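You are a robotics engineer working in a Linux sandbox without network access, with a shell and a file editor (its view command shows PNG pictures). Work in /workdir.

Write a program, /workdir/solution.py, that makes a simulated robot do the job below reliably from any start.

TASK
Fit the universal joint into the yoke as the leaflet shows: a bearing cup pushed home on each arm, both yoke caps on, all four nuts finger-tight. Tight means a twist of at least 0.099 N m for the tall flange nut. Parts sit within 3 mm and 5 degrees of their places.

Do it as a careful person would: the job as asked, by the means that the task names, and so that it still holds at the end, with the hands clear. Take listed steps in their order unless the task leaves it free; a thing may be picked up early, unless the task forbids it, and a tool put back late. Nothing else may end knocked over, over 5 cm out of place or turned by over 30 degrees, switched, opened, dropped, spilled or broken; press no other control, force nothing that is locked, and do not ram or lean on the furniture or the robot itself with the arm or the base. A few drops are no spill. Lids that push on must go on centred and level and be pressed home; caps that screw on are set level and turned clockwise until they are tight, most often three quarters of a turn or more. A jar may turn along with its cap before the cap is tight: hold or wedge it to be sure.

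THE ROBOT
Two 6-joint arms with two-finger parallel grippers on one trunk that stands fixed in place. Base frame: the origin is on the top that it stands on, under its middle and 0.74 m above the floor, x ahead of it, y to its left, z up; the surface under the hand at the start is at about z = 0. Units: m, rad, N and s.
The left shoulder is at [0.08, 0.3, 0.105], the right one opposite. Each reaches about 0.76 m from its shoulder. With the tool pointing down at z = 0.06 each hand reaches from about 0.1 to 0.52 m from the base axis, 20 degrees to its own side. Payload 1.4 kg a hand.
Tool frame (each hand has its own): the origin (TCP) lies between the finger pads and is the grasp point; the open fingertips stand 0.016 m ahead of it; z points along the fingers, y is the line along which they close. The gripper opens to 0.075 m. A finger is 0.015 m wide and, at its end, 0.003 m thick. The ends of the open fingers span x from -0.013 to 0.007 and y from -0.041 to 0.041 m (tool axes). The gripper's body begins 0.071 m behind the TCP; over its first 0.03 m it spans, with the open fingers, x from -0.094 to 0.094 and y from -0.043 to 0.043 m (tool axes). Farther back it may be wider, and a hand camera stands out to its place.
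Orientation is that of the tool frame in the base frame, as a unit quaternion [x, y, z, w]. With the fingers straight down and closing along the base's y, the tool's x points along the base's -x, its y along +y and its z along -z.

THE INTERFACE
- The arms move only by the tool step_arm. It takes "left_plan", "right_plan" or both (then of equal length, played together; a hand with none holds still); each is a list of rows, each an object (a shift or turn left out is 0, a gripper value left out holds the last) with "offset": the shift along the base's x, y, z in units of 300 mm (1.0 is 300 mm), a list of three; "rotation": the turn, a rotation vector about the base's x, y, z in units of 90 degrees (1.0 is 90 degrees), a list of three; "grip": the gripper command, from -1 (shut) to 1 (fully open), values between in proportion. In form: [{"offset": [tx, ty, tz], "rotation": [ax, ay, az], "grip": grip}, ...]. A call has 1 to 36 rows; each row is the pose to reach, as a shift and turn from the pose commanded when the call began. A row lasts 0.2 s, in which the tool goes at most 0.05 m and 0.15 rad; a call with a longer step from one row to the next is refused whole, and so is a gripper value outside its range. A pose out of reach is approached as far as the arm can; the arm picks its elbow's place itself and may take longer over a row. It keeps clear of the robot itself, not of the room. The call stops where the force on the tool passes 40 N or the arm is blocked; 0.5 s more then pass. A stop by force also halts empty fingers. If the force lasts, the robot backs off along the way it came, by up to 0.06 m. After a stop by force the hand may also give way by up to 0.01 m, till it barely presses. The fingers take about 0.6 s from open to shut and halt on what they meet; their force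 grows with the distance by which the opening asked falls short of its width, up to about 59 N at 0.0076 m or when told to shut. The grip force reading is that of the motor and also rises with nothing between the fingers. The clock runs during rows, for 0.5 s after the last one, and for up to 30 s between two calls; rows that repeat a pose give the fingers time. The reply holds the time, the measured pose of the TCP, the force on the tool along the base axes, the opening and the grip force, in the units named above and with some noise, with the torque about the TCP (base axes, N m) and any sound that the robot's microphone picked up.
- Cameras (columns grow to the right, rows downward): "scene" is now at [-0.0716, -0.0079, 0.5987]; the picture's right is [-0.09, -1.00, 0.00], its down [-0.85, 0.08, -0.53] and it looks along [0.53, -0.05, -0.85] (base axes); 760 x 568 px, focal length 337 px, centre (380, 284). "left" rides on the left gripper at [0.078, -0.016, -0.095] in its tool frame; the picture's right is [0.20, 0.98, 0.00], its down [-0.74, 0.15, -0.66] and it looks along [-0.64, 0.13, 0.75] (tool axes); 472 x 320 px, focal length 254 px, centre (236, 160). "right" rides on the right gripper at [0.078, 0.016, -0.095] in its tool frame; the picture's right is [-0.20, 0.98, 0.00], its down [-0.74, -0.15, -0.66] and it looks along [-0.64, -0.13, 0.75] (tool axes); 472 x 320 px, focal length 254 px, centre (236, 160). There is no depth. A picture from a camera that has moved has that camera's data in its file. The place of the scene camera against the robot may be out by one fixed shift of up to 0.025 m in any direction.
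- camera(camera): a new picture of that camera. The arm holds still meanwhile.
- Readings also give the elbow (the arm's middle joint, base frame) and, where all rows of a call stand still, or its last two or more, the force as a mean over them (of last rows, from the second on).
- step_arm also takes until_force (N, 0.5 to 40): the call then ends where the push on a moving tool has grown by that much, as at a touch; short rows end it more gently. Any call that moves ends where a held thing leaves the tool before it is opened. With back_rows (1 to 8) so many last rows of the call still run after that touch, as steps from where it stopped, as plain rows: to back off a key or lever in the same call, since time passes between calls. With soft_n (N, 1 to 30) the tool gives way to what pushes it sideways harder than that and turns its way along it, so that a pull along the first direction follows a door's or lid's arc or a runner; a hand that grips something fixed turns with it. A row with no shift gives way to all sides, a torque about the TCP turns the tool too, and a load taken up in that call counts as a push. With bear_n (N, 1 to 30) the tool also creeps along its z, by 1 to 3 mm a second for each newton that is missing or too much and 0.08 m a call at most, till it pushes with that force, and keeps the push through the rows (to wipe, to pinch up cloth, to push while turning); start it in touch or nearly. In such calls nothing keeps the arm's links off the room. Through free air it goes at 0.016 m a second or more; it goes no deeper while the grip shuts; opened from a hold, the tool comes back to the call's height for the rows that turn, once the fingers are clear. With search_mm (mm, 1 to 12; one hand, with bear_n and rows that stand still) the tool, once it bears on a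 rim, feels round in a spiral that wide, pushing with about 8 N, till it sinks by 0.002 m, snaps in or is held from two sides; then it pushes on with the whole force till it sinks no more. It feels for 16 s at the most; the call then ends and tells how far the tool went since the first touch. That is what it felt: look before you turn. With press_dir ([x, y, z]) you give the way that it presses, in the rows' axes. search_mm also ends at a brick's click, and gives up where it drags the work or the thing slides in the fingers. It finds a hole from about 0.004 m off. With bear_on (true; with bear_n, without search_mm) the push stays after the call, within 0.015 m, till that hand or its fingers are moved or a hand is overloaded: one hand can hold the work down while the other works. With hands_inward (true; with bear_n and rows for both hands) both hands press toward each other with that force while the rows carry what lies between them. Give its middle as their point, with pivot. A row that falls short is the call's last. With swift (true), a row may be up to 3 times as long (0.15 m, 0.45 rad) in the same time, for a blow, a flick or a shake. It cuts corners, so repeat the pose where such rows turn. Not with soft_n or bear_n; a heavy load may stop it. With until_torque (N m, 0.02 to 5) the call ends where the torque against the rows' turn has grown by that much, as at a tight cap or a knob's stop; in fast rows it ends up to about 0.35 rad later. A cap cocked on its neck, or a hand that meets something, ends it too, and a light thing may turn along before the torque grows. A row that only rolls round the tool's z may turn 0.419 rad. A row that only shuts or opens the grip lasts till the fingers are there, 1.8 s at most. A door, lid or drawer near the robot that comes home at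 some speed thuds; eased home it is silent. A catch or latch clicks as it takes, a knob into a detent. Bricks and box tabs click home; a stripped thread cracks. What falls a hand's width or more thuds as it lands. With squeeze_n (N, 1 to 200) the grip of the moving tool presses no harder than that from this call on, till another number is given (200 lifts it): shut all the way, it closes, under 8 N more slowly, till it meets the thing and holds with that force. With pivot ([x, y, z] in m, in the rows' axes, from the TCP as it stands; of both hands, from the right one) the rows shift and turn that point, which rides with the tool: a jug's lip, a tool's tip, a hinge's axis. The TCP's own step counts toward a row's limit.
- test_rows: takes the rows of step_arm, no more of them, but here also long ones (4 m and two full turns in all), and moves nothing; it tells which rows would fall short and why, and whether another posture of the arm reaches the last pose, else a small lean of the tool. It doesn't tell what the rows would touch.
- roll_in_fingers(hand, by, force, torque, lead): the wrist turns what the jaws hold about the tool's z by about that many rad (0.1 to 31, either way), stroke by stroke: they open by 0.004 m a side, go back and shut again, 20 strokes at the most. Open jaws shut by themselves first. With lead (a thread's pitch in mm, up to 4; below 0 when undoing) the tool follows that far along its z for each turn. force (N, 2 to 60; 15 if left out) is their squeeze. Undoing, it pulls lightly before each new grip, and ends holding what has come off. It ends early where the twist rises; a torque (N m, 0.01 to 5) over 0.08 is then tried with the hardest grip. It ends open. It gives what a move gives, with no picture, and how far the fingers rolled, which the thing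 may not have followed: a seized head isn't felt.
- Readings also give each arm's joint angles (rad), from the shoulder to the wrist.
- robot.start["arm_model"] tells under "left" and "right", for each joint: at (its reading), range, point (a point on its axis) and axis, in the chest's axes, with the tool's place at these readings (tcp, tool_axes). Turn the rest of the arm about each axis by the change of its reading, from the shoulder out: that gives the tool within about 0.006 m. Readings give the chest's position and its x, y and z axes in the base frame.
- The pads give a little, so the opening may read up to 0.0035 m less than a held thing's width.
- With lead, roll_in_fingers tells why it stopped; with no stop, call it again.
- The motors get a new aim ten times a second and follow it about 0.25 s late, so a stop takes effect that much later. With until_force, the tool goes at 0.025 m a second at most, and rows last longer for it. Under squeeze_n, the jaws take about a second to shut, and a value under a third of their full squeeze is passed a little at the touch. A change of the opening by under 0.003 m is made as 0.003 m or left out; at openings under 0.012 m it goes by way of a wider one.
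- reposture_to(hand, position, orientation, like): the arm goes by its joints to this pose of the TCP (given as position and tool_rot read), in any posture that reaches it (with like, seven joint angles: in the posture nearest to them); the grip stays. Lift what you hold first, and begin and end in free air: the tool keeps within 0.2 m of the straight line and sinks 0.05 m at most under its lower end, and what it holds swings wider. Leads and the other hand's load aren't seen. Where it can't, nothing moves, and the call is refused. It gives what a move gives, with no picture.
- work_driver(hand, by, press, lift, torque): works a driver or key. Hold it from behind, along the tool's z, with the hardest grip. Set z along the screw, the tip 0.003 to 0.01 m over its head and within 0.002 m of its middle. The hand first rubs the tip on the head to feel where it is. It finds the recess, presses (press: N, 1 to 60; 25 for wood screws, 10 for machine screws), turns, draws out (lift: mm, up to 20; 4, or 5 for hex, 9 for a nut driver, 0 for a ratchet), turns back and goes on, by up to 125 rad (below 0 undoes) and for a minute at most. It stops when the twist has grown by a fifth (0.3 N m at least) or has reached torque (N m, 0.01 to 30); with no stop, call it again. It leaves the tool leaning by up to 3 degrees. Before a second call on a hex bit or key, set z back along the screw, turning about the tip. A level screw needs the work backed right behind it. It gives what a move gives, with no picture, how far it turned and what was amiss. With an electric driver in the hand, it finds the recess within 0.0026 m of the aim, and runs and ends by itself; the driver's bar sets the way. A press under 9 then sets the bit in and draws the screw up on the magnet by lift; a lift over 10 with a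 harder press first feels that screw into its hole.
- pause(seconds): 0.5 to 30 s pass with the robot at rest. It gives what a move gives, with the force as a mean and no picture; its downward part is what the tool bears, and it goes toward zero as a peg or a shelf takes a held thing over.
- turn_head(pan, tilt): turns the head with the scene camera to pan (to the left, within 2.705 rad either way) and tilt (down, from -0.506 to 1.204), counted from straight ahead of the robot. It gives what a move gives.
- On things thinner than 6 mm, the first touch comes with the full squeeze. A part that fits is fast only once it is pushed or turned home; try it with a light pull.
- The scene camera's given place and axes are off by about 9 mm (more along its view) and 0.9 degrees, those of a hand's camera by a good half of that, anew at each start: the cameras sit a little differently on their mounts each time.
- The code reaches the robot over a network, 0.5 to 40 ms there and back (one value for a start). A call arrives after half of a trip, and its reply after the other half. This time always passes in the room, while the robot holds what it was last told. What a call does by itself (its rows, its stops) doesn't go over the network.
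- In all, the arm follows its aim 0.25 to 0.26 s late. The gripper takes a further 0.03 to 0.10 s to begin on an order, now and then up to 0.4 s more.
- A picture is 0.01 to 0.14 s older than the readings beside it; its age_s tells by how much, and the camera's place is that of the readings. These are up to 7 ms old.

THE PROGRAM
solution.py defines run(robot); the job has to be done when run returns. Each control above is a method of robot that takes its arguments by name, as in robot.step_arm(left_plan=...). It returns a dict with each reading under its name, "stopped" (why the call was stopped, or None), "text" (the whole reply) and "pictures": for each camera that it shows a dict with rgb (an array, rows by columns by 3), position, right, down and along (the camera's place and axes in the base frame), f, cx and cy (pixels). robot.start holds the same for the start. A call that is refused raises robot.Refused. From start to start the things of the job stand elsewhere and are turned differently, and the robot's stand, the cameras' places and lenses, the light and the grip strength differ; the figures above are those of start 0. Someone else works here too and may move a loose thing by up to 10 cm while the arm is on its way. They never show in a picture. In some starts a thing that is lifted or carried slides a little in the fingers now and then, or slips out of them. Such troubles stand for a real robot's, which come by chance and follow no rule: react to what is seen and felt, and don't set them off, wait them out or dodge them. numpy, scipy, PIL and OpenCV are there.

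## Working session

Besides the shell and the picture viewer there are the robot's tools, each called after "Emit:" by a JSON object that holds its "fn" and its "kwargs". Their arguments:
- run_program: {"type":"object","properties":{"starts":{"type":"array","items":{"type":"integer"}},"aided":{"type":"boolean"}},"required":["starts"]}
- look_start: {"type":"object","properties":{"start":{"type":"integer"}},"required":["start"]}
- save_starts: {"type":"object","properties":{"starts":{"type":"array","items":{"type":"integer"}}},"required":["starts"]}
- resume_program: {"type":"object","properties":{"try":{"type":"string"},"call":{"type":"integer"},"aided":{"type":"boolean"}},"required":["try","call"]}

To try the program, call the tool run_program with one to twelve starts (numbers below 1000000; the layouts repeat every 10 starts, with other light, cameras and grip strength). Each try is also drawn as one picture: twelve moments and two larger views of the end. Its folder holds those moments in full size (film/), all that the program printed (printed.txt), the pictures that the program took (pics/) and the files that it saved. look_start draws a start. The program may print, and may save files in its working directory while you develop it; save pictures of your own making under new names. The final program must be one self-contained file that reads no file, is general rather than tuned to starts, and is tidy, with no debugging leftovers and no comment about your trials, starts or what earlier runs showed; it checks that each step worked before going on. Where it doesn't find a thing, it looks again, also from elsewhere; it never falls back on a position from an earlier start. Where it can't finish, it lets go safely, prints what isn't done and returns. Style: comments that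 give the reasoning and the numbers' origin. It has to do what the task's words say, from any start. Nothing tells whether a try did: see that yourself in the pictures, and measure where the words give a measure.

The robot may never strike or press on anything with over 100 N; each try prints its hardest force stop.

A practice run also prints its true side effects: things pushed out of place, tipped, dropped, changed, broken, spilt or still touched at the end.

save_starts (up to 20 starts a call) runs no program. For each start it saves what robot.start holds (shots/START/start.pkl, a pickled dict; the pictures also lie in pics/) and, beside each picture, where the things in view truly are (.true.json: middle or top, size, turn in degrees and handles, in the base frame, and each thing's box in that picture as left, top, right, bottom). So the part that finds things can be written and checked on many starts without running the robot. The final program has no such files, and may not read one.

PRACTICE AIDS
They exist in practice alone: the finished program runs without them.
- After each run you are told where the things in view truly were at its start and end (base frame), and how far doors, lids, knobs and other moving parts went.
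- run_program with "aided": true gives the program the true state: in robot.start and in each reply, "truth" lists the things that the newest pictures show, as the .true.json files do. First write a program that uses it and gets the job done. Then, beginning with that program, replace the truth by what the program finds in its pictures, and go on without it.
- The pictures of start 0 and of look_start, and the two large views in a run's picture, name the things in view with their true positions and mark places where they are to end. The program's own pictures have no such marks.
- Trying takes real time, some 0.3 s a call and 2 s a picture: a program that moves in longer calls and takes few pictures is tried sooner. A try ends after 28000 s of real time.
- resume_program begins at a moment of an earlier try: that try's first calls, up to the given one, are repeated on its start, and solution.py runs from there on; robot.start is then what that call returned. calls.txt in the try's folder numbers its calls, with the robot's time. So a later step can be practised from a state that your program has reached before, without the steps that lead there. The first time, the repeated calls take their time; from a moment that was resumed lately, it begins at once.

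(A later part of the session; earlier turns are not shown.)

```bash
cd /workdir && wc -l src/*.py && cat src/plan.py
```

```text
   321 src/arm.py
   292 src/bench.py
   152 src/dbg.py
    28 src/draw.py
   190 src/geo.py
   531 src/job.py
   131 src/kinds.py
   184 src/parts.py
   339 src/plan.py
   208 src/scout.py
   239 src/vision.py
  2615 total


# ---------------------------------------------------------------- room to move

class Room:
    """The arms among the things. One works at a time, while the other waits."""

    def __init__(self, hands, bench):
        self.hands, self.bench = hands, bench
        self.failures = []      # (hand, tool pose) where something went wrong
        self.chance = np.random.default_rng(0)
        self.stoppages = []     # the balls of an arm where a move of it was stopped

    def frame(self, hand):
        """The robot's standing parts as rods (end, end, radius): the mast with its foot, and the arms' feet.

        They are 5 to 10 mm fuller than they look, since the arm's own control ends a move about there.
        """
        middle = hand.chain.base - hand.told_base
        rods = [(middle, (0, 0, -10), (0, 0, 30), 62), (middle, (-4, 0, 40), (-4, 0, 83), 47), (middle, (0, 0, 104), (-160, 0, 560), 28)]
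        for foot in (middle + one.told_base for one in self.hands):
            rods += [(foot, (6, -76, 42), (6, 76, 42), 43), (foot, (0, 0, 60), (0, 0, 105), 50)]
        return [(origin + np.array(a) * MM, origin + np.array(b) * MM, radius * MM) for origin, a, b, radius in rods]

    def outline(self):
        """Balls that cover the robot in a picture, with a berth for what is not known of its pose."""
        balls = [(centre, radius + 0.025) for a, b, radius in self.frame(self.hands[0]) if b[2] < 0.2 for centre in np.linspace(a, b, 3)]
        for hand in self.hands:
            (centres,), radii = hand.balls(hand.joints)
            balls += zip(centres, radii + 0.04)
        return balls

    def clearance(self, hand, joints, width, load=None, without=None):
        """For each posture: the least distance of the arm, its fingers and a load (shape, pose in the hand)."""
        hinges, _, tools = hand.chain.hinges(np.reshape(joints, (-1, 6)))
        centres, radii = hand.balls(joints, width)
        skin = finger_points(width)
        if load:
            skin = np.vstack([skin, carry(load[1], load[0].corners[::1 + len(load[0].corners) // 60])])
        points = np.concatenate([carry_each(tools, skin), centres], 1)
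        radii = np.r_[np.zeros(len(skin)), radii]
        room = self.bench.distance(points.reshape(-1, 3), without).reshape(points.shape[:2]) - radii
        some = np.r_[0:len(skin):5, len(skin):len(radii) - 4]       # not the upper arm, which starts in its own foot
        own = [segment_distance(points[:, some], a, b) - radius - radii[some] for a, b, radius in self.frame(hand)]
        some, shoulder, elbow = some[:-7], hinges[:, 1, None], hinges[:, 2, None]
        own += [segment_distance(points[:, some], shoulder, end) - radius - radii[some] for end, radius in ((shoulder, 0.053), (elbow, 0.038))]
        other = self.hands[hand is self.hands[0]]
        (theirs,), their_radii = other.balls(other.from_motors(other.home))
        their_radii = their_radii + 0.01 + 0.1 * np.linalg.norm(theirs - other.chain.base - 0.1 * EZ, axis=1)   # it may be 5 degrees off
        other_arm = np.linalg.norm(centres[:, :, None] - theirs, axis=-1) - radii[len(skin):, None] - their_radii
        own += [np.linalg.norm(centres - stopped, axis=-1).max(1, keepdims=True) - 0.02 for stopped in self.stoppages]
        return np.min([room.min(1), other_arm.min((1, 2))] + [distance.min(1) for distance in own], axis=0)

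    def waiting_posture(self, hand):
        """A hand waits out of the other's way, and so far from all things that it comes and goes without brushing them."""
        turns = grid(np.arange(-20, 60, 10) * np.sign(hand.chain.base[1]), (0, -12, -24), (0, -12, -24), [0], [0], [0]) * DEG
        ways = hand.motors + np.linspace(0, 1, 8)[:, None, None] * turns
        clear, margin = self.clearance(hand, ways, OPENING).reshape(8, -1), hand.margin(ways)
        free = (clear.min(0) >= np.minimum(clear[0], 0.02)) & (margin[-1] >= np.minimum(margin[0], 0.15))
        away = np.linalg.norm((hand.chain.tool(ways[-1]) - self.bench.yoke)[:, :2, 3], axis=1)
        merits = np.minimum(away, 0.33) + 3 * np.minimum(clear[-1], 0.04) - 0.05 * np.linalg.norm(turns, axis=1)
        return ways[-1, np.where(free, merits, -np.inf).argmax()]

    def risk(self, hand, tools, widths, without=None, thorough=True):
        """What speaks against each tool pose: 1 for a berth of 1.2 mm; infinite where it can't be taken."""
        joints = hand.chain.solve(tools)
        margin, widths = hand.margin(joints), np.broadcast_to(widths, np.shape(tools)[:-2])
        risk = np.where(margin > LIMIT_BERTH, 0.05 / np.maximum(margin, LIMIT_BERTH), np.inf)
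        risk += 4 * (joints[..., 0] * np.sign(hand.chain.base[1]) < -105 * DEG)     # the way there leads past the mast
        for width in np.unique(widths) if thorough else ():
            some = np.isfinite(risk) & (widths == width)
            if some.any():
                chunks = np.array_split(joints[some], 1 + some.sum() // 500)
                clear = np.concatenate([self.clearance(hand, chunk, width, without=without) for chunk in chunks])
                risk[some] += np.where(clear > 0.4 * MM, 1.2 * MM / np.maximum(clear, 0.4 * MM), np.inf)
        for failed, place in self.failures if thorough else ():
            apart = np.linalg.norm((np.asarray(tools) - place)[..., :3, :] * [0.06, 0.06, 0.06, 1], axis=(-1, -2))
            risk += 1.5 * (failed is hand) * np.exp(-(apart / 0.04) ** 2)
        return risk

    def route(self, hand, goal, width, load, berth):
        """Postures close together, and their clearances, from where the hand is to the goal; or None.

        The shortest way through random postures near the straight one and above it. A leg is only checked
        once a way uses it; if it is blocked, legs that pass near that spot become dearer. Near the two ends
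        the way need not be clearer than they are.
        """
        start, chance = hand.joints, self.chance
        ends = hand.chain.tool(np.array([start, goal]))[:, :3, 3]
        ends_clear = self.clearance(hand, [start, goal], width, load)

        def spare(joints):
            clear = self.clearance(hand, joints, width, load)
            away = np.linalg.norm(hand.chain.tool(joints)[:, None, :3, 3] - ends, axis=-1)
            return clear, clear - np.minimum(berth, (ends_clear - MM + 7 * min(berth, 0.016) * away).min(1))

        def marked(joints):
            return np.c_[joints * [0.2, 0.15, 0.12, 0.08, 0.08, 0.05], hand.chain.tool(joints)[:, :3, 3]]

        shares = np.clip(chance.uniform(-0.5, 1.5, (400, 1)), 0, 1)
        noise = chance.normal(size=(400, 6)) * [0.15, 0.35, 0.35, 0.3, 0.1, 0.15] * chance.uniform(0.1, 1.3, (400, 1))
        noise[::2, 1:3] = -1.5 * np.abs(noise[::2, 1:3])        # shoulder back and elbow open: both lift the hand
        raised = hand.chain.solve([pose(z * EZ) @ hand.chain.tool(end) for end in (start, goal) for z in (0.02, 0.05, 0.09)])
        nodes = np.vstack([raised[np.isfinite(raised).all(1)], start + shares * (goal - start) + noise])
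        nodes = hand.from_motors(np.clip(hand.to_motors(nodes), *(hand.chain.limits + [[0.07], [-0.07]])))
        nodes = np.vstack([start, goal, nodes[spare(nodes)[1] > 0][:140]])
        marks = marked(nodes)
        lengths = np.linalg.norm(marks[:, None] - marks, axis=-1)
        costs, legs = lengths * (1 + 0.5 * lengths) + 0.08, {}
        for _ in range(150):
            total, before = dijkstra(costs, indices=1, return_predecessors=True)
            if not np.isfinite(total[0]):
                break
            a, way = 0, []
            while a != 1:
                b = before[a]
                if (a, b) not in legs:
                    joints = np.linspace(nodes[a], nodes[b], 2 + int(lengths[a, b] / 0.008))[1:]
                    clear, room = spare(joints)
                    if room.min() < 0:
                        passing = segment_distance(marked(joints)[room.argmin()], marks[:, None], marks)
                        costs += (costs > 0) * 0.15 * np.exp(-(passing / 0.04) ** 2)
                        costs[a, b] = costs[b, a] = 0       # no leg
                        break
                    legs[a, b] = joints, clear
                way.append(legs[a, b])
                a = b
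            else:
                return tuple(np.concatenate(column) for column in zip(*way))
        return None

    def way(self, hand, goal, width, load):
        berth = 0.016 if hand.calibrated else 0.04
        for share in (1, 0.5, 0.25):
            way = self.route(hand, goal, width, load, share * berth)
            if way:
                return way
        raise Trouble("there is no clear way")

    def follow(self, hand, joints, clear):
        """Go along a way, slowly where things are near. After a stop, go back some 60 mm of it."""
        places, rows, last = hand.chain.tool(joints), [], hand.place
        for k in range(len(joints) - 1):
            step, pace = gap(last, places[k + 1]), np.clip(clear[max(k - 3, 0):k + 5].min(), 0.012, 0.042)
            if size(step[:3]) > pace or size(step[3:]) > 0.138:
                rows.append(joints[k])
                last = places[k]
        ending = hand.run(rows + [joints[-1]] * 2)
        if ending:
            self.stoppages.append(hand.balls(hand.joints)[0])
            reached = np.linalg.norm(joints - hand.joints, axis=1).argmin()
            hand.run(list(joints[reached::-3][:5]))
            raise Trouble(ending)

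    def travel(self, hand, goal, width=None, load=None):
        """Go to a posture round all that is in the way. The fingers go to the width as soon as they have room for it."""
        def room_for_fingers(joints):
            return np.min([self.clearance(hand, joints, one) for one in np.linspace(hand.width, width, 5)], axis=0)

        if width is not None and abs(width - hand.width) > 2 * MM:
            if room_for_fingers(hand.joints)[0] < 5 * MM:
                joints, clear = self.way(hand, goal, hand.width, None)
                count = 1 + np.minimum(room_for_fingers(joints), 0.008).argmax()
                self.follow(hand, joints[:count], clear[:count])
            hand.open_to(width)
        self.follow(hand, *self.way(hand, goal, hand.width, load))

    def views(self, hand, point, distances=(0.17, 0.21, 0.26)):
        """Tool poses whose camera has the point in the clear part of its picture, over the fingers; and costs.

        Near and steep views are best: in a flat one, things hide each other and seem to lie farther off.
        """
        ray = hand.mount[:3, :3] @ unit([0, -math.tan(16 * DEG), 1])
        options = grid(np.arange(0, 360, 20) * DEG, np.arange(-15, 46, 15) * DEG, np.arange(-40, 41, 20) * DEG, distances)
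        axes = np.array([hanging(yaw, pitch) @ turn(lean * EX) for yaw, pitch, lean, _ in options])
        tools = np.array([pose(point - R @ (hand.mount[:3, 3] + ray * d), R) for R, d in zip(axes, options[:, 3])])
        costs = self.risk(hand, tools, OPENING, thorough=False) + 8 * (options[:, 3] - distances[0]) + 4 * (1 + (axes @ ray)[:, 2]) ** 2
        index = np.flatnonzero(np.isfinite(costs))
        if len(index):
            spare = self.clearance(hand, hand.chain.solve(tools[index]), OPENING) - (0.008 if hand.calibrated else 0.03)
            costs[index] += np.where(spare > 0, 0.006 / np.maximum(spare, 1e-4), np.inf)
        return tools[np.isfinite(costs)], costs[np.isfinite(costs)]


# ---------------------------------------------------------------- choosing grasps

HOVER = pose(0.035 * EZ)        # from this far up a part is approached, and so far it is lifted
STOP_COST = 2.5                 # of putting a part down to take it anew
SHOVE = 0.06                    # how far a part is pushed along the bench when it lies too close to something
DEAD_COST = 25                  # of a stop from which no way goes on
SPARE, SLACK = 0.014, 0.006     # how much wider than a part the fingers open to take it, and to let it go


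class Goal:
    """A place in the yoke. The part comes in against the way out, which is given in the seat's frame.

    Distances along it (mm): at lead the part is still free, within catch it stays when let go, and
    the hand lets go at one of the shorts. On the way in it sways by so many mm along the seat's axes.
    """

    def __init__(self, name, kind, seat, way_out, lead, catch, shorts, sway):
        self.name, self.kind, self.seat, self.way_out = name, kind, seat, np.array(way_out, float)
        self.lead, self.catch, self.shorts, self.sway = lead * MM, catch * MM, np.array(shorts) * MM, np.array(sway) * MM
        self.thing, self.pushes, self.done = None, 0, False     # the part in this place, once there is one


class Choice:
    """A hand, its pose in the part's frame, and where the part is then: a pose, or a distance short of the seat."""

    def __init__(self, cost, hand=None, grasp=None, width=None, place=None, short=None):
        self.cost, self.hand, self.grasp, self.width, self.place, self.short = cost, hand, grasp, width, place, short


def cheapest(choices):
    return min(choices, key=lambda choice: choice.cost, default=Choice(np.inf))


class Planner:
    """The least risky way of a part to its seat: straight, or by stops on the bench where it is taken anew.

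    Stops hand a part over to the other arm, turn it round, or turn it over.
    """

    def __init__(self, room, goal, seat):
        self.room, self.goal, self.kind, self.seat = room, goal, goal.kind, seat
        self.direct = {hand: self.seat_risks(hand, self.kind.grasps).min((0, 2)) for hand in room.hands}
        self.stops, self.ahead = None, self.direct      # for each hand and grasp, the cost still to come

    def risks(self, hand, grasps, place, moves, spare, **options):
        """Risks by move (a level one, of the part at this place), by grasp and by the part's symmetry."""
        holds = place @ self.kind.symmetries @ grasps.poses[:, None]
        lowest = np.min(holds[..., 2, :] @ np.c_[finger_points(0), np.ones(2 * len(FINGER_SKIN))].T, axis=-1)
        slant = np.abs(holds[..., 2, 1])
        some = (holds[..., 2, 2] < -0.45) & (slant < 0.55) & (lowest > MM + slant * grasps.widths[:, None] / 2)
        widths = np.minimum(grasps.widths + spare, OPENING)[np.nonzero(some)[0]]
        table = np.full((len(moves),) + some.shape, np.inf, np.float32)
        table[:, some] = self.room.risk(hand, np.array(moves)[:, None] @ holds[some], widths, **options)
        return table + 2.5 * slant.astype(np.float32) + grasps.costs[:, None].astype(np.float32) / 2

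    def seat_risks(self, hand, grasps):
        """A cup that the camera sees square from the side shows its distance only to 4 mm: too roughly to go on its arm."""
        goal, out = self.goal, self.seat[:3, :3] @ self.goal.way_out
        risks = self.risks(hand, grasps, self.seat, [pose(out * d) for d in (*goal.shorts, goal.lead)], SLACK)
        on_the_way = np.maximum.accumulate(risks[::-1])[:0:-1]
        side_on = np.exp(-(grasps.poses[:, :1, :3] @ SIGHT / 0.25) ** 2) * (self.kind is CUPS)
        return on_the_way + 0.04 * goal.shorts[:, None, None] / MM + 5 * side_on + 0.4 * (not hand.calibrated)

    def bench_risks(self, hand, grasps, place, without=None):
        """The hand's camera has to see the part past the yoke."""
        risks = self.risks(hand, grasps, place, [np.eye(4), HOVER], SPARE, without=without).max(0)
        some, back = np.isfinite(risks), inverse(self.room.bench.yoke)
        eyes = (back @ place @ self.kind.symmetries @ grasps.poses[:, None] @ hand.mount)[some][:, :3, 3]
        risks[some] += 3 * YOKE.hides(carry(back, place[:3, 3]), eyes, 0.004)
        return risks

    def pick(self, thing, place=None):
        """The grasp to begin with, for a part where it lies or at another place."""
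        def best(hand):
            costs = risks[hand] + self.ahead[hand][:, None] + 0.4 * (not hand.calibrated)
            g, s = np.unravel_index(costs.argmin(), costs.shape)
            return Choice(costs[g, s], hand, self.kind.symmetries[s] @ grasps.poses[g], grasps.widths[g])

        grasps, place = self.kind.grasps, thing.place if place is None else place
        risks = {hand: self.bench_risks(hand, grasps, place, thing) for hand in self.room.hands}
        if cheapest(map(best, self.room.hands)).cost > STOP_COST + 2:
            self.consider_stops()
        return cheapest(map(best, self.room.hands))

    def shove(self, thing, best):
        """A push along the bench after which a part is easier to take, if there is one that beats the best grasp."""
        room, corners, middle = self.room, carry(thing.place, self.kind.shape.corners), thing.place[:3, 3]
        ground, skins, lanes = corners[:, 2].min(), carry_each(SHOVES, finger_points(0)), []
        for way in circle((0, 0, 0), EZ, SHOVE, 24, arc=(-7.5, 352.5)):
            swept = np.maximum(corners, (-9, -9, ground + 0.005)) + np.linspace(0.2, 1, 6)[:, None, None] * way
            if room.bench.distance(swept.reshape(-1, 3), thing).min() > MM:
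                nearer = unit(way) @ unit(self.seat[:3, 3] - middle)
                lanes.append((STOP_COST + self.pick(thing, pose(way) @ thing.place).cost - 0.5 * nearer, way))
        for afterwards, way in sorted(lanes, key=lambda lane: lane[0]):
            if afterwards + 0.3 > best.cost:
                break
            # The tips start 4 mm up, and the foremost point of the fingers 6 mm behind the part.
            ahead = np.where(skins[..., 2] < corners[:, 2].max() - ground, skins @ unit(way), 0).max(1)
            back = ahead[ahead < 0.016, None] + 0.006 - ((corners - middle) @ unit(way)).min()
            tools = SHOVES[ahead < 0.016]
            tools[:, :3, 3] += np.r_[middle[:2], ground + 0.004] - back * unit(way)
            for hand in room.hands:
                risks = room.risk(hand, tools, 0.0) + 50 * (back[:, 0] - back.min()) + 1 + tools[:, 2, 2] + 0.4 * (not hand.calibrated)
                some = np.argsort(risks)[:60]
                later = room.risk(hand, np.array([HOVER, pose(way / 2), pose(way)])[:, None] @ tools[some], 0.0, thing).max(0)
                best = cheapest([best] + [Choice(afterwards + cost, hand, place=tool, short=way)
                                          for cost, tool in zip((risks[some] + later) / 2, tools[some])])
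        return best

    def consider_stops(self):
        """Clear spots near the yoke, with each rest and yaw; then the cost to come, over up to three stops."""
        if self.stops is not None:
            return
        bench, grasps = self.room.bench, self.kind.grasps
        spots = bench.cells[::12, ::12][(distance_from(bench.labels != GREEN) > self.kind.shape.reach + 0.022)[::12, ::12]]
        spots = spots[np.argsort(np.linalg.norm(spots - bench.yoke[:3, 3], axis=1))][:36] * [1, 1, 0]
        self.stops = [(rest, np.array([lying_at(spot, yaw) for spot in spots for yaw in np.arange(0, period, 30 * DEG)]))
                      for rest, period in self.kind.rests if len(spots)]
        if not self.stops:
            return
        tables = {hand: [self.stop_risks(hand, grasps.tilted(tilt)) + 4 * abs(tilt) for tilt in self.kind.tilts]
                  for hand in self.room.hands}
        for _ in range(3):
            self.onward = np.min([(tables[hand][0] + self.ahead[hand]).min(1) for hand in tables], axis=0) + STOP_COST
            self.ahead = {hand: np.minimum(self.direct[hand], (np.min(tables[hand], 0) + self.onward[:, None]).min(0))
                          for hand in tables}

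    def stop_risks(self, hand, grasps):
        """By stop and grasp, for reach alone."""
        return np.concatenate([self.risks(hand, grasps, rest, moves, SPARE, thorough=False).min(2) + 0.3
                               for rest, moves in self.stops])

    def put(self, hand, grasp, width, aside):
        """Where to bring a part that is held: to its seat, or to a stop. Aside: to a stop in any case."""
        held = Grasps([(grasp, round(width, 3), 0.0)])
        risks = self.seat_risks(hand, held)[:, 0]
        short, s = np.unravel_index(risks.argmin(), risks.shape)
        best = Choice(np.inf if aside else risks[short, s], hand, place=self.kind.symmetries[s], short=self.goal.shorts[short])
        if best.cost > STOP_COST + 1.5:
            self.consider_stops()
        if not self.stops:
            return best
        places = np.concatenate([moves @ rest for rest, moves in self.stops])
        hopes = np.array([self.stop_risks(hand, held.tilted(tilt))[:, 0] + 4 * abs(tilt) for tilt in self.kind.tilts])
        hopes += np.minimum(self.onward, DEAD_COST)
        for tried, index in enumerate(np.argsort(hopes, axis=None)[:150]):     # now with all that stands near
            t, k = np.unravel_index(index, hopes.shape)
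            if hopes[t, k] > best.cost - 0.5 - 0.05 * tried:
                break
            tilt = spin(self.kind.tilts[t] * grasp[:3, 1])
            risks = self.bench_risks(hand, held.tilted(self.kind.tilts[t]), places[k])[0] + 4 * abs(self.kind.tilts[t]) + STOP_COST
            if risks.min() < best.cost:
                cost = risks.min() + min(self.pick(Thing(self.kind, places[k])).cost, DEAD_COST)
                best = cheapest([best, Choice(cost, hand, place=places[k] @ self.kind.symmetries[risks.argmin()] @ tilt)])
        return best
```

```bash
cd /workdir && cat src/job.py | head -420
```

```text
# ---------------------------------------------------------------- the job

NUT_HOME = 91.5 * MM        # the height of a nut's middle when it is down on the cap
NEARLY_HOME = NUT_HOME + 3 * MM     # pictures give that height to 1.5 mm; a crossed thread would jam 6 mm up
PITCH = 1.25 * MM           # of the M8 studs
TIGHT = 0.15                # N m at which a stroke stops: half as much again as the task asks
ROUND_NUT = 0.022           # an opening that leaves 4 mm beside its corners
BEARING = 10                # N upward that tell of a touch; the joints' friction gives 3 that way
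OVER_NUT = pose(0.014 * EZ)     # from a grip on a nut to where the tips are 6 mm above it


def plan_of_work(yoke):
    """The leaflet's steps: the spider, the cups in the saddles, the free cups, the caps, the nuts crosswise."""
    centre, circling, sideways = yoke @ AXIS, [1.5 * EX, 1.5 * EY], [2.7 * EY, 0 * EZ]
    yield Goal("the spider", SPIDERS, centre, EZ, lead=15, catch=2, shorts=[0], sway=circling)
    for k, arm in zip((0, 2, 1, 3), ("first saddle", "second saddle", "first free arm", "second free arm")):
        seat = centre @ spin(k * 90 * DEG * EZ) @ lying_at(32.3 * MM * EX, math.pi)
        catch, shorts = (8, [0, 3, 6]) if k % 2 else (10, [0, 3, 6, 9])
        yield Goal(f"the cup of the {arm}", CUPS, seat, -EX, lead=20, catch=catch, shorts=shorts, sway=sideways)
    for side, name in ((1, "first"), (-1, "second")):
        seat = centre @ lying_at(np.array([side * STUD_X, 0, CAP_HEIGHT / 2]) * MM, math.pi / 2)
        yield Goal(f"the {name} cap", CAPS, seat, EZ, lead=35, catch=12, shorts=[0, 3, 6], sway=circling)
    for a, b, name in ((1, 1, "first"), (-1, -1, "second"), (1, -1, "third"), (-1, 1, "fourth")):
        seat = yoke @ pose(np.array([a * STUD_X, b * STUD_Y, STUD_TOP + 2]) * MM)      # where its thread takes
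        yield Goal(f"the {name} nut", NUTS, seat, EZ, lead=8, catch=2.5, shorts=[0], sway=circling)


def in_pads(planned, place, share=1.0):
    """Between the pads a part can only slide and turn in their plane."""
    return nudged(planned, share * gap(planned, place) * [1, 0, 1, 0, 1, 0])


def apart(A, B, lever):
    """How far two poses differ, with a turn counted at the end of a lever."""
    return size(gap(A, B) * [1, 1, 1, lever, lever, lever])


class Fitter(Scout):
    """Brings the parts to their places."""

    def __init__(self, robot):
        super().__init__(robot)
        self.goals, self.steps, self.goal, self.planner = [], [], None, None
        self.hint = None        # near where the next part is to be looked for
        self.taken = None       # the held part's pose in the hand when it was gripped, or when it last slid
        self.misfits = 0        # how often it would not go in

    # ---- measuring

    @property
    def seat(self):
        """A cup's place follows the spider, which has a millimetre of play; in a saddle it follows half way."""
        goal, spider = self.goal, self.goals[0]
        if goal.kind is not CUPS:
            return goal.seat
        on_arm = spider.thing.place @ inverse(spider.seat) @ goal.seat
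        in_saddle = abs(goal.seat[:3, 0] @ self.bench.yoke[:3, 0]) > 0.5
        place = goal.seat[:3, 3] + (on_arm - goal.seat)[:3, 3] * [1, 1, 0] * (0.5 if in_saddle else 1.0) + 0.3 * MM * EZ
        return pose(place, goal.seat[:3, :3] if in_saddle else lying_at(place, heading(on_arm[:3, 0]))[:3, :3])

    @property
    def way_out(self):
        return self.seat[:3, :3] @ self.goal.way_out

    def standing_out(self, place):
        return float((place - self.seat)[:3, 3] @ self.way_out)

    def follow_spider(self, picture):
        spider = self.goals[0]
        if self.goal.kind is CUPS and picture.tied:
            match = picture.fit(single(SPIDER), spider.thing.place, spider.seat, belief([1, 1, 0.3], [0.5, 0.5, 3]),
                                self.bench.assembly(spider.thing) + self.carried(picture))
            if match.share > 0.45 and match.count > 50:
                spider.thing.place = match.place

    def spider_is_askew(self):
        """Till a cup holds it, a push on its arm may turn it. At 3.5 degrees the arm's chamfer misses a cup in the saddle."""
        spider = self.goals[0]
        return self.goal.kind is CUPS and len(self.bench.fitted) == 1 and abs(gap(spider.seat, spider.thing.place)[5]) > 3.5 * DEG

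    def measure(self, picture, distances):
        """The pose of a part that is on its way in, about so far from its seat; None if it isn't there."""
        goal, seat, along = self.goal, self.seat, np.abs(self.goal.way_out)
        pieces, others = single(goal.kind.shape), self.bench.assembly(goal.thing)
        firmness = belief(0.7 + 3 * along, 2 + 10 * along * (goal.kind is NUTS), seat[:3, :3])
        turns = (-20, 0, 20) if goal.kind is NUTS else (0,)
        starts = [seat @ pose(goal.way_out * distance) @ spin(angle * DEG * EZ) for distance in distances for angle in turns]
        matches = [picture.fit(pieces, start, start, firmness, others, reaches=(3, 2, 2))
                   for _, start in picture.search(pieces, starts, 2, others)[:3]]
        match = max(matches, key=lambda one: one.share, default=None)
        if match is None or match.count < 30:
            return None
        score = picture.slide(picture.template(pieces, match.place, others), 0)[0]
        merit = match.share - picture.shows_through(goal.kind.shape, match.place, others) + 2 * score
        return match.place if merit > 0.45 else None

    def check(self):
        """Look where the part truly is; gives how far it stands out. One that is not there is to be found anew."""
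        goal, point, self.visits = self.goal, self.seat[:3, 3], []
        lowest = NUT_HOME - point[2] if goal.kind is NUTS else 0
        for _ in range(4):
            picture = self.visit(point + 0.012 * EZ, goal.thing, self.way_out)
            if picture is None or not picture.tied:
                continue
            self.follow_spider(picture)
            place = self.measure(picture, np.arange(lowest, goal.lead, 1.5 * MM))
            if place is not None:
                goal.thing.place = place
                return self.standing_out(place)
        self.bench.fitted.remove(goal.thing)
        goal.thing, goal.pushes = None, 0
        self.lose_track(point)
        raise Trouble(f"{goal.name} is not in its place")

    def lose_track(self, point, radius=0.14):
        """Someone may have moved a part by 0.1 m, or it may have rolled."""
        self.hint = point * [1, 1, 0]
        self.forget(point, radius)

    def confirm(self, picture, thing):
        """From over a part it shows best which way round it lies."""
        seen = self.bench.identify(picture, thing.place[:3, 3])
        if seen is None or size((seen.place - thing.place)[:2, 3]) > 0.015:
            return
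        if seen.kind is not thing.kind or min(apart(thing.place, seen.place @ S, 0.03) for S in seen.kind.symmetries) > 0.025:
            self.bench.loose.remove(thing)
            self.bench.enter(seen)
            raise Trouble(f"the {thing.kind.name} does not lie as it seemed to")

    def relocate(self, picture, thing, place, radius):
        """A loose part's pose as this picture has it, if it lies within so many metres of where it seemed to."""
        merit, match = self.bench.locate(picture, thing.kind, place, radius, spread=0.7 * radius / MM, tries=3)
        if merit < 0.7:
            self.lose_track(thing.place[:3, 3])
            self.bench.chart(picture)
            raise Trouble(f"the {thing.kind.name} is no longer where it was")
        thing.place = settled(match.place, thing.place)
        return match.place

    def watch(self):
        """A picture with a part in the hand: is it still there, and has it slid?

        Pictures tell little along the line of sight, so the pose at the grip keeps a pull on the estimate.
        """
        hand, held = self.busy, self.held
        picture = self.look(hand)
        if hand.width < 0.006:
            self.note_loss(picture.tool @ held.place)
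            raise Trouble(f"the {held.kind.name} has slipped out of the fingers")
        pieces, others, axes = single(held.kind.shape), self.bench.assembly(), picture.tool[:3, :3]
        expected, firmness = picture.tool @ in_pads(self.taken, held.place, 0.6), belief([1.5, 0.3, 1.5], [0.7, 1.5, 0.7], axes)
        match = picture.fit(pieces, picture.tool @ held.place, expected, firmness, others)
        if match.share < 0.7:
            starts = [nudged(expected, np.r_[axes[:, 2] * z, axes[:, 1] * angle * DEG])
                      for z in (-0.004, 0, 0.004, 0.008) for angle in range(-60, 61, 10)]
            for _, start in picture.search(pieces, starts, 10, others, level=False)[:4]:
                start = picture.tool @ in_pads(self.taken, inverse(picture.tool) @ start)
                other = picture.fit(pieces, start, start, firmness, others)
                match = other if other.share > match.share + 0.08 else match
        if held.kind is NUTS and match.share < 0.8:     # one that lay on its side may have its flange at the other end
            start = nudged(match.place, np.r_[0, 0, 0, math.pi * axes[:, 1]])
            other = picture.fit(pieces, start, start, firmness, others)
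            match = other if other.share > max(0.8, match.share + 0.15) else match
        if match.share > 0.3:
            held.place = inverse(picture.tool) @ match.place
        if apart(self.taken, held.place, 0.025) > 0.004:
            self.taken = in_pads(self.taken, held.place)
        self.follow_spider(picture)
        return picture

    def note_loss(self, place):
        """A part that is lost close to its seat may have stayed in it."""
        kind, self.held = self.held.kind, None
        offset = (place - self.seat)[:3, 3]
        if size(np.cross(offset, self.way_out)) < 0.006 and size(offset) < self.goal.lead + 0.012:
            self.goal.thing = Thing(kind, self.seat)
            self.bench.fitted.append(self.goal.thing)
        else:
            self.lose_track(place[:3, 3])

    # ---- taking

    def withdraw(self, hand, distance=0.025):
        """Out along the fingers as far as the arm lets it, and a little up."""
        place = hand.chain.tool(hand.aimed())
        for share in (1, 0.5):
            away = pose(0.003 * EZ) @ place @ pose(-share * distance * EZ)
            if hand.margin(hand.chain.solve(away)) > 0:
                hand.glide(away, pressing=True, rest=1)
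                return

    def pick(self):
        thing = self.find(self.goal.kind, self.hint)
        choice = self.planner.pick(thing)
        if choice.cost > 2 * STOP_COST + 2:
            choice = self.planner.shove(thing, choice)
        hand, planned = choice.hand, thing.place
        if not np.isfinite(choice.cost):
            self.bench.loose.remove(thing)
            self.inspect(thing.place[:3, 3], thing.kind)        # from another side more of its surroundings may show
            raise Trouble(f"there is no way to take the {thing.kind.name}")
        if not hand.calibrated:
            self.planner = None
            return self.calibrate(hand)
        if choice.grasp is None:
            return self.shove(thing, choice)
        self.go(hand, HOVER @ thing.place @ choice.grasp, min(choice.width + SPARE, OPENING))
        picture = self.look(hand)
        self.confirm(picture, thing)
        place = self.relocate(picture, thing, planned, 0.02)
        if apart(planned, thing.place, 0.03) > 0.008:
            return self.bench.clear_round(thing)        # the grasp is to be chosen anew
        for height in (0.012, 0, 0, 0, 0, 0):
            if hand.glide(pose(height * EZ) @ place @ choice.grasp, pace=0.01) or hand.reading("ft_force")[2] > BEARING:
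                self.withdraw(hand)
                raise Trouble("the hand met something")
            place = self.relocate(self.look(hand), thing, place, 0.004)
            miss = (inverse(hand.place) @ place @ choice.grasp)[:3, 3]
            if size(miss * [1, 0.4, 1]) < 0.9 * MM:     # along y the pads centre the part
                break
        self.grip(hand, thing, choice.width)
        self.taken, self.misfits = in_pads(inverse(choice.grasp), inverse(hand.place) @ place), 0
        self.held = Thing(thing.kind, self.taken)
        self.bench.loose.remove(thing)
        hand.glide(HOVER @ hand.place, pace=0.008)

    def shove(self, thing, choice):
        """Push a part into the open, slowly so that it does not roll on; there it is looked for anew."""
        hand = choice.hand
        self.go(hand, HOVER @ choice.place, 0.0)
        self.look(hand)
        self.lose_track(thing.place[:3, 3] + choice.short / 2, SHOVE)
        ending = (hand.glide(choice.place, pace=0.008) or hand.glide(pose(choice.short) @ choice.place, pace=0.004, pressing=True)
                  or hand.glide(pose(0.9 * choice.short) @ choice.place, pressing=True, rest=0))
        hand.glide(HOVER @ hand.place, pressing=True)
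        if ending:
            raise Trouble(ending)
        self.inspect(thing.place[:3, 3] + choice.short, thing.kind)

    def grip(self, hand, thing, width):
        """At 30 N the pads give by 0.3 to 1 mm. A wider reading means that they hold more, such as a cup's cradle."""
        hand.open_to(0, squeeze_n=30)
        if not -3.5 * MM < hand.width - width < (0 if thing.kind is CUPS else 2.2 * MM):
            hand.open_to(min(width + SPARE, OPENING))
            self.withdraw(hand)
            self.lose_track(thing.place[:3, 3])
            raise Trouble(f"the fingers did not close on the {thing.kind.name} as they should")
        if thing.kind is not NUTS:
            hand.open_to(0, squeeze_n=50)

    # ---- putting

    def let_go(self, spare):
        """The wrist is soft and would spring up, so first the part's weight is handed over to what it rests on."""
        hand = self.busy
        hand.press(hand.place, -self.held.kind.weight * EZ)
        thing, self.held = Thing(self.held.kind, hand.place @ self.held.place), None
        hand.open_to(min(hand.width + spare + MM, OPENING))
        self.withdraw(hand)
        return thing

    def put(self, aside=False):
        """A part that twice would not go in is put down, to be looked at and taken anew."""
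        self.watch()
        choice = self.planner.put(self.busy, inverse(self.held.place), self.busy.width + MM, aside or self.misfits > 1)
        if not np.isfinite(choice.cost):
            raise Trouble(f"there is no way to put the {self.held.kind.name} anywhere")
        (self.put_down if choice.short is None else self.insert)(choice)

    def has_slid(self, planned):
        return apart(planned, self.held.place, 0.025) > 0.003

    def put_down(self, choice):
        hand, planned = self.busy, self.held.place
        self.go(hand, HOVER @ choice.place @ inverse(planned))
        self.watch()
        if self.has_slid(planned):
            return
        lowest = carry(choice.place, self.held.kind.shape.corners)[:, 2].min()
        for height in (0.006, -1.5 * MM):       # a little into the bench, so that it is sure to be down
            hand.glide(pose((height - lowest) * EZ) @ choice.place @ inverse(self.held.place), pace=0.008)
        thing = self.let_go(SPARE)
        thing.place = thing.kind.at_rest(thing.place)
        self.bench.enter(thing)
        self.hint = thing.place[:3, 3]

    def holding(self, choice, distance, aside):
        """The tool's pose with the part so far out of its seat, and a little aside."""
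        return pose(self.way_out * distance + aside) @ self.seat @ choice.place @ inverse(self.held.place)

    def insert(self, choice):
        """Line the part up just outside its place and work it in. 

        If it stays on a rim, it most likely sits nearer to the camera than it seems to, or farther from it.
        """
        goal, hand, planned = self.goal, self.busy, self.held.place
        self.go(hand, self.holding(choice, goal.lead + 0.008, 0))
        sight = np.cross(self.way_out, np.cross(hand.place[:3, :3] @ SIGHT, self.way_out))
        for aside in (np.outer([0, -1.6, 1.6, -3.2, 3.2], sight) + 0.7 * EZ) * MM:
            if self.spider_is_askew():
                self.misfits = 2
                raise Trouble("the spider has turned aside")
            if not self.line_up(choice, aside, planned):
                return
            if self.work_in(choice, aside) < goal.catch:
                goal.thing = self.let_go(SLACK)
                goal.thing.place = goal.thing.place @ inverse(choice.place)
                return self.bench.fitted.append(goal.thing)
            hand.glide(self.holding(choice, goal.lead + 0.007, aside), pace=0.008, pressing=True)
        self.misfits += 1
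        raise Trouble(f"{goal.name} does not go in")

    def line_up(self, choice, aside, planned):
        """By sight, and along the way in, so that the joints' friction acts as it will later. False if the part slid."""
        tied = self.watch().tied
        for distance in (0.004, 0.002, 0, 0, 0):
            if self.has_slid(planned):
                return False
            self.busy.glide(self.holding(choice, self.goal.lead + distance, aside), pace=0.008)
            picture = self.watch()
            tied |= picture.tied
            miss = gap(picture.tool @ self.held.place, self.holding(choice, self.goal.lead, aside) @ self.held.place)
            if distance == 0 and size(np.cross(miss[:3], self.way_out)) < 0.7 * MM and size(np.cross(miss[3:], self.way_out)) < 1.5 * DEG:
                break
        if not tied:
            self.misfits += 1
            raise Trouble("the yoke does not show from here")
        return True

    def work_in(self, choice, aside):
        """Sway the part in, step by step; gives how far it then stands out.

        The wrist yields 2 to 5 mm to a newton, so where the part lags, some force is added.
        """
        goal, out, force, stride = self.goal, self.goal.lead, 0, 6.5 * MM
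        for step in range(10):
            target = max(out - stride, choice.short - 2 * MM)
            sway = goal.sway @ self.seat[:3, :3].T * (1 + force / 8)
            ending = self.busy.press(self.holding(choice, target, aside), -force * self.way_out, sway, pressing=step > 0)
            before, out = out, self.standing_out(self.watch().tool @ self.held.place)
            stuck = before - out < MM or (not force and out - target > 2.5 * MM)
            if ending or out < min(choice.short + 1.2 * MM, goal.catch - 0.8 * MM) or (stuck and (out < goal.catch or force == 4)):
                break
            force += 2 * stuck
            stride = MM if stuck else before - out if force else max(6.5 * MM, goal.lead - out)
        return out

    # ---- bringing home

    def push(self, force):
        """Push the part in with the tips of the shut fingers."""
        goal, out = self.goal, self.way_out
        face = self.seat @ pose(goal.way_out * (goal.kind.shape.corners @ goal.way_out).max(),
                                turn(np.cross(goal.way_out, EX) * math.pi / 2))
        back = pose(out * (max(self.standing_out(goal.thing.place), 0) + 0.005))
        ends = face @ PUSHES
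        best = cheapest(Choice(cost + 0.5 * (hand is not self.busy) + 2 * (not hand.calibrated), hand, place=end)
                        for hand in self.hands
                        for cost, end in zip(self.room.risk(hand, np.array([ends, back @ ends]), 0.0, goal.thing).max(0), ends))
        hand = best.hand
        if not np.isfinite(best.cost):
            raise Trouble(f"the fingers can't get behind {goal.name}")
        if not hand.calibrated:
            return self.calibrate(hand)
        self.go(hand, pose(out * 0.004) @ back @ best.place, 0.0)
        self.look(hand)
        hand.glide(back @ best.place)
        if not hand.glide(best.place, pace=0.003, rest=0, pressing=True):
            hand.press(best.place, -out * force)
        hand.glide(back @ best.place, pace=0.005, rest=0, pressing=True)
        goal.pushes += 1
        goal.thing.place = self.seat

    def stroke(self, hand):
        """The cost, the start and the length (rad) of the longest clear clockwise stroke from a grip on two flats.

        The tips stand 1.7 mm below the nut's middle. Far out, the wrist's range calls for a little lean.
        """
        nut, angles, choices = self.goal.thing, np.arange(-12, 36) * 15 * DEG, []
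        for pitch, cost in ((0, 0.0), (7 * DEG, 0.5)):
            grasp = pose(-1.7 * MM * EZ, hanging(0, pitch)) @ pose(-FINGER_SKIN[0] * EZ)
            tools = np.array([nut.place @ spin(-angle * EZ) @ grasp for angle in angles])
            risks = self.room.risk(hand, np.array([tools, OVER_NUT @ tools]), ROUND_NUT, nut).max(0)
            choices += [Choice(cost + 0.3 * risks[first:last + 1].max() + 6 / (last - first), hand, place=tools[first],
                               short=angles[last] - angles[first])
                        for first in range(0, 24, 4) for last in range(first + 3, first + 16)]
        return cheapest(choices)

    def note_nut(self, place):
        """On its stud a nut has only a height and a yaw."""
        self.goal.thing.place = lying_at([*self.goal.seat[:2, 3], place[2, 3]], heading(place[:3, 0]))

    def poise(self, hand):
        """Turn the open fingers back above the nut, and look how it stands. Gives the next stroke."""
        nut, stroke = self.goal.thing, self.stroke(hand)
        if np.isfinite(stroke.cost):
            hand.roll(OVER_NUT @ stroke.place)
            match = self.look(hand).fit(single(NUT), nut.place, nut.place, belief([0.7, 0.7, 1.5], [1, 1, 10]), self.bench.assembly(nut))
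            if match.share > 0.4:
                self.note_nut(match.place)
            stroke = self.stroke(hand)
        if not np.isfinite(stroke.cost):
            raise Trouble(f"there is no room to turn {self.goal.name}")
        return stroke

    def turn_nut(self, hand, stroke):
        """One stroke, from above the nut to above it. Gives how far it went, and whether the torque stopped it."""
        nut, turned, ending = self.goal.thing, 0.0, None
        hand.glide(OVER_NUT @ stroke.place, stroke.place, pace=0.007)
        if size((hand.place - stroke.place)[:3, 3]) < 3.5 * MM:     # else a finger stands on the nut
            hand.open_to(0, squeeze_n=30)
        if 11.5 * MM < hand.width < 15.5 * MM:                      # 13 mm over the flats, 15 over the corners
            sinking, before = 0.8 * MM + stroke.short / (2 * math.pi) * PITCH, hand.joints[5]
            shares = [*np.linspace(0, 1, 1 + round(stroke.short / (15 * DEG)))[1:], 1]
            path = [hand.chain.solve(nudged(nut.place, -share * np.r_[sinking * EZ, stroke.short * EZ]) @ inverse(nut.place) @ stroke.place)
                    for share in shares]
            ending = hand.run(path, pressing=True, until_torque=TIGHT, swift=bool(nut.place[2, 3] > NEARLY_HOME))
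            turned = abs(hand.joints[5] - before)
```

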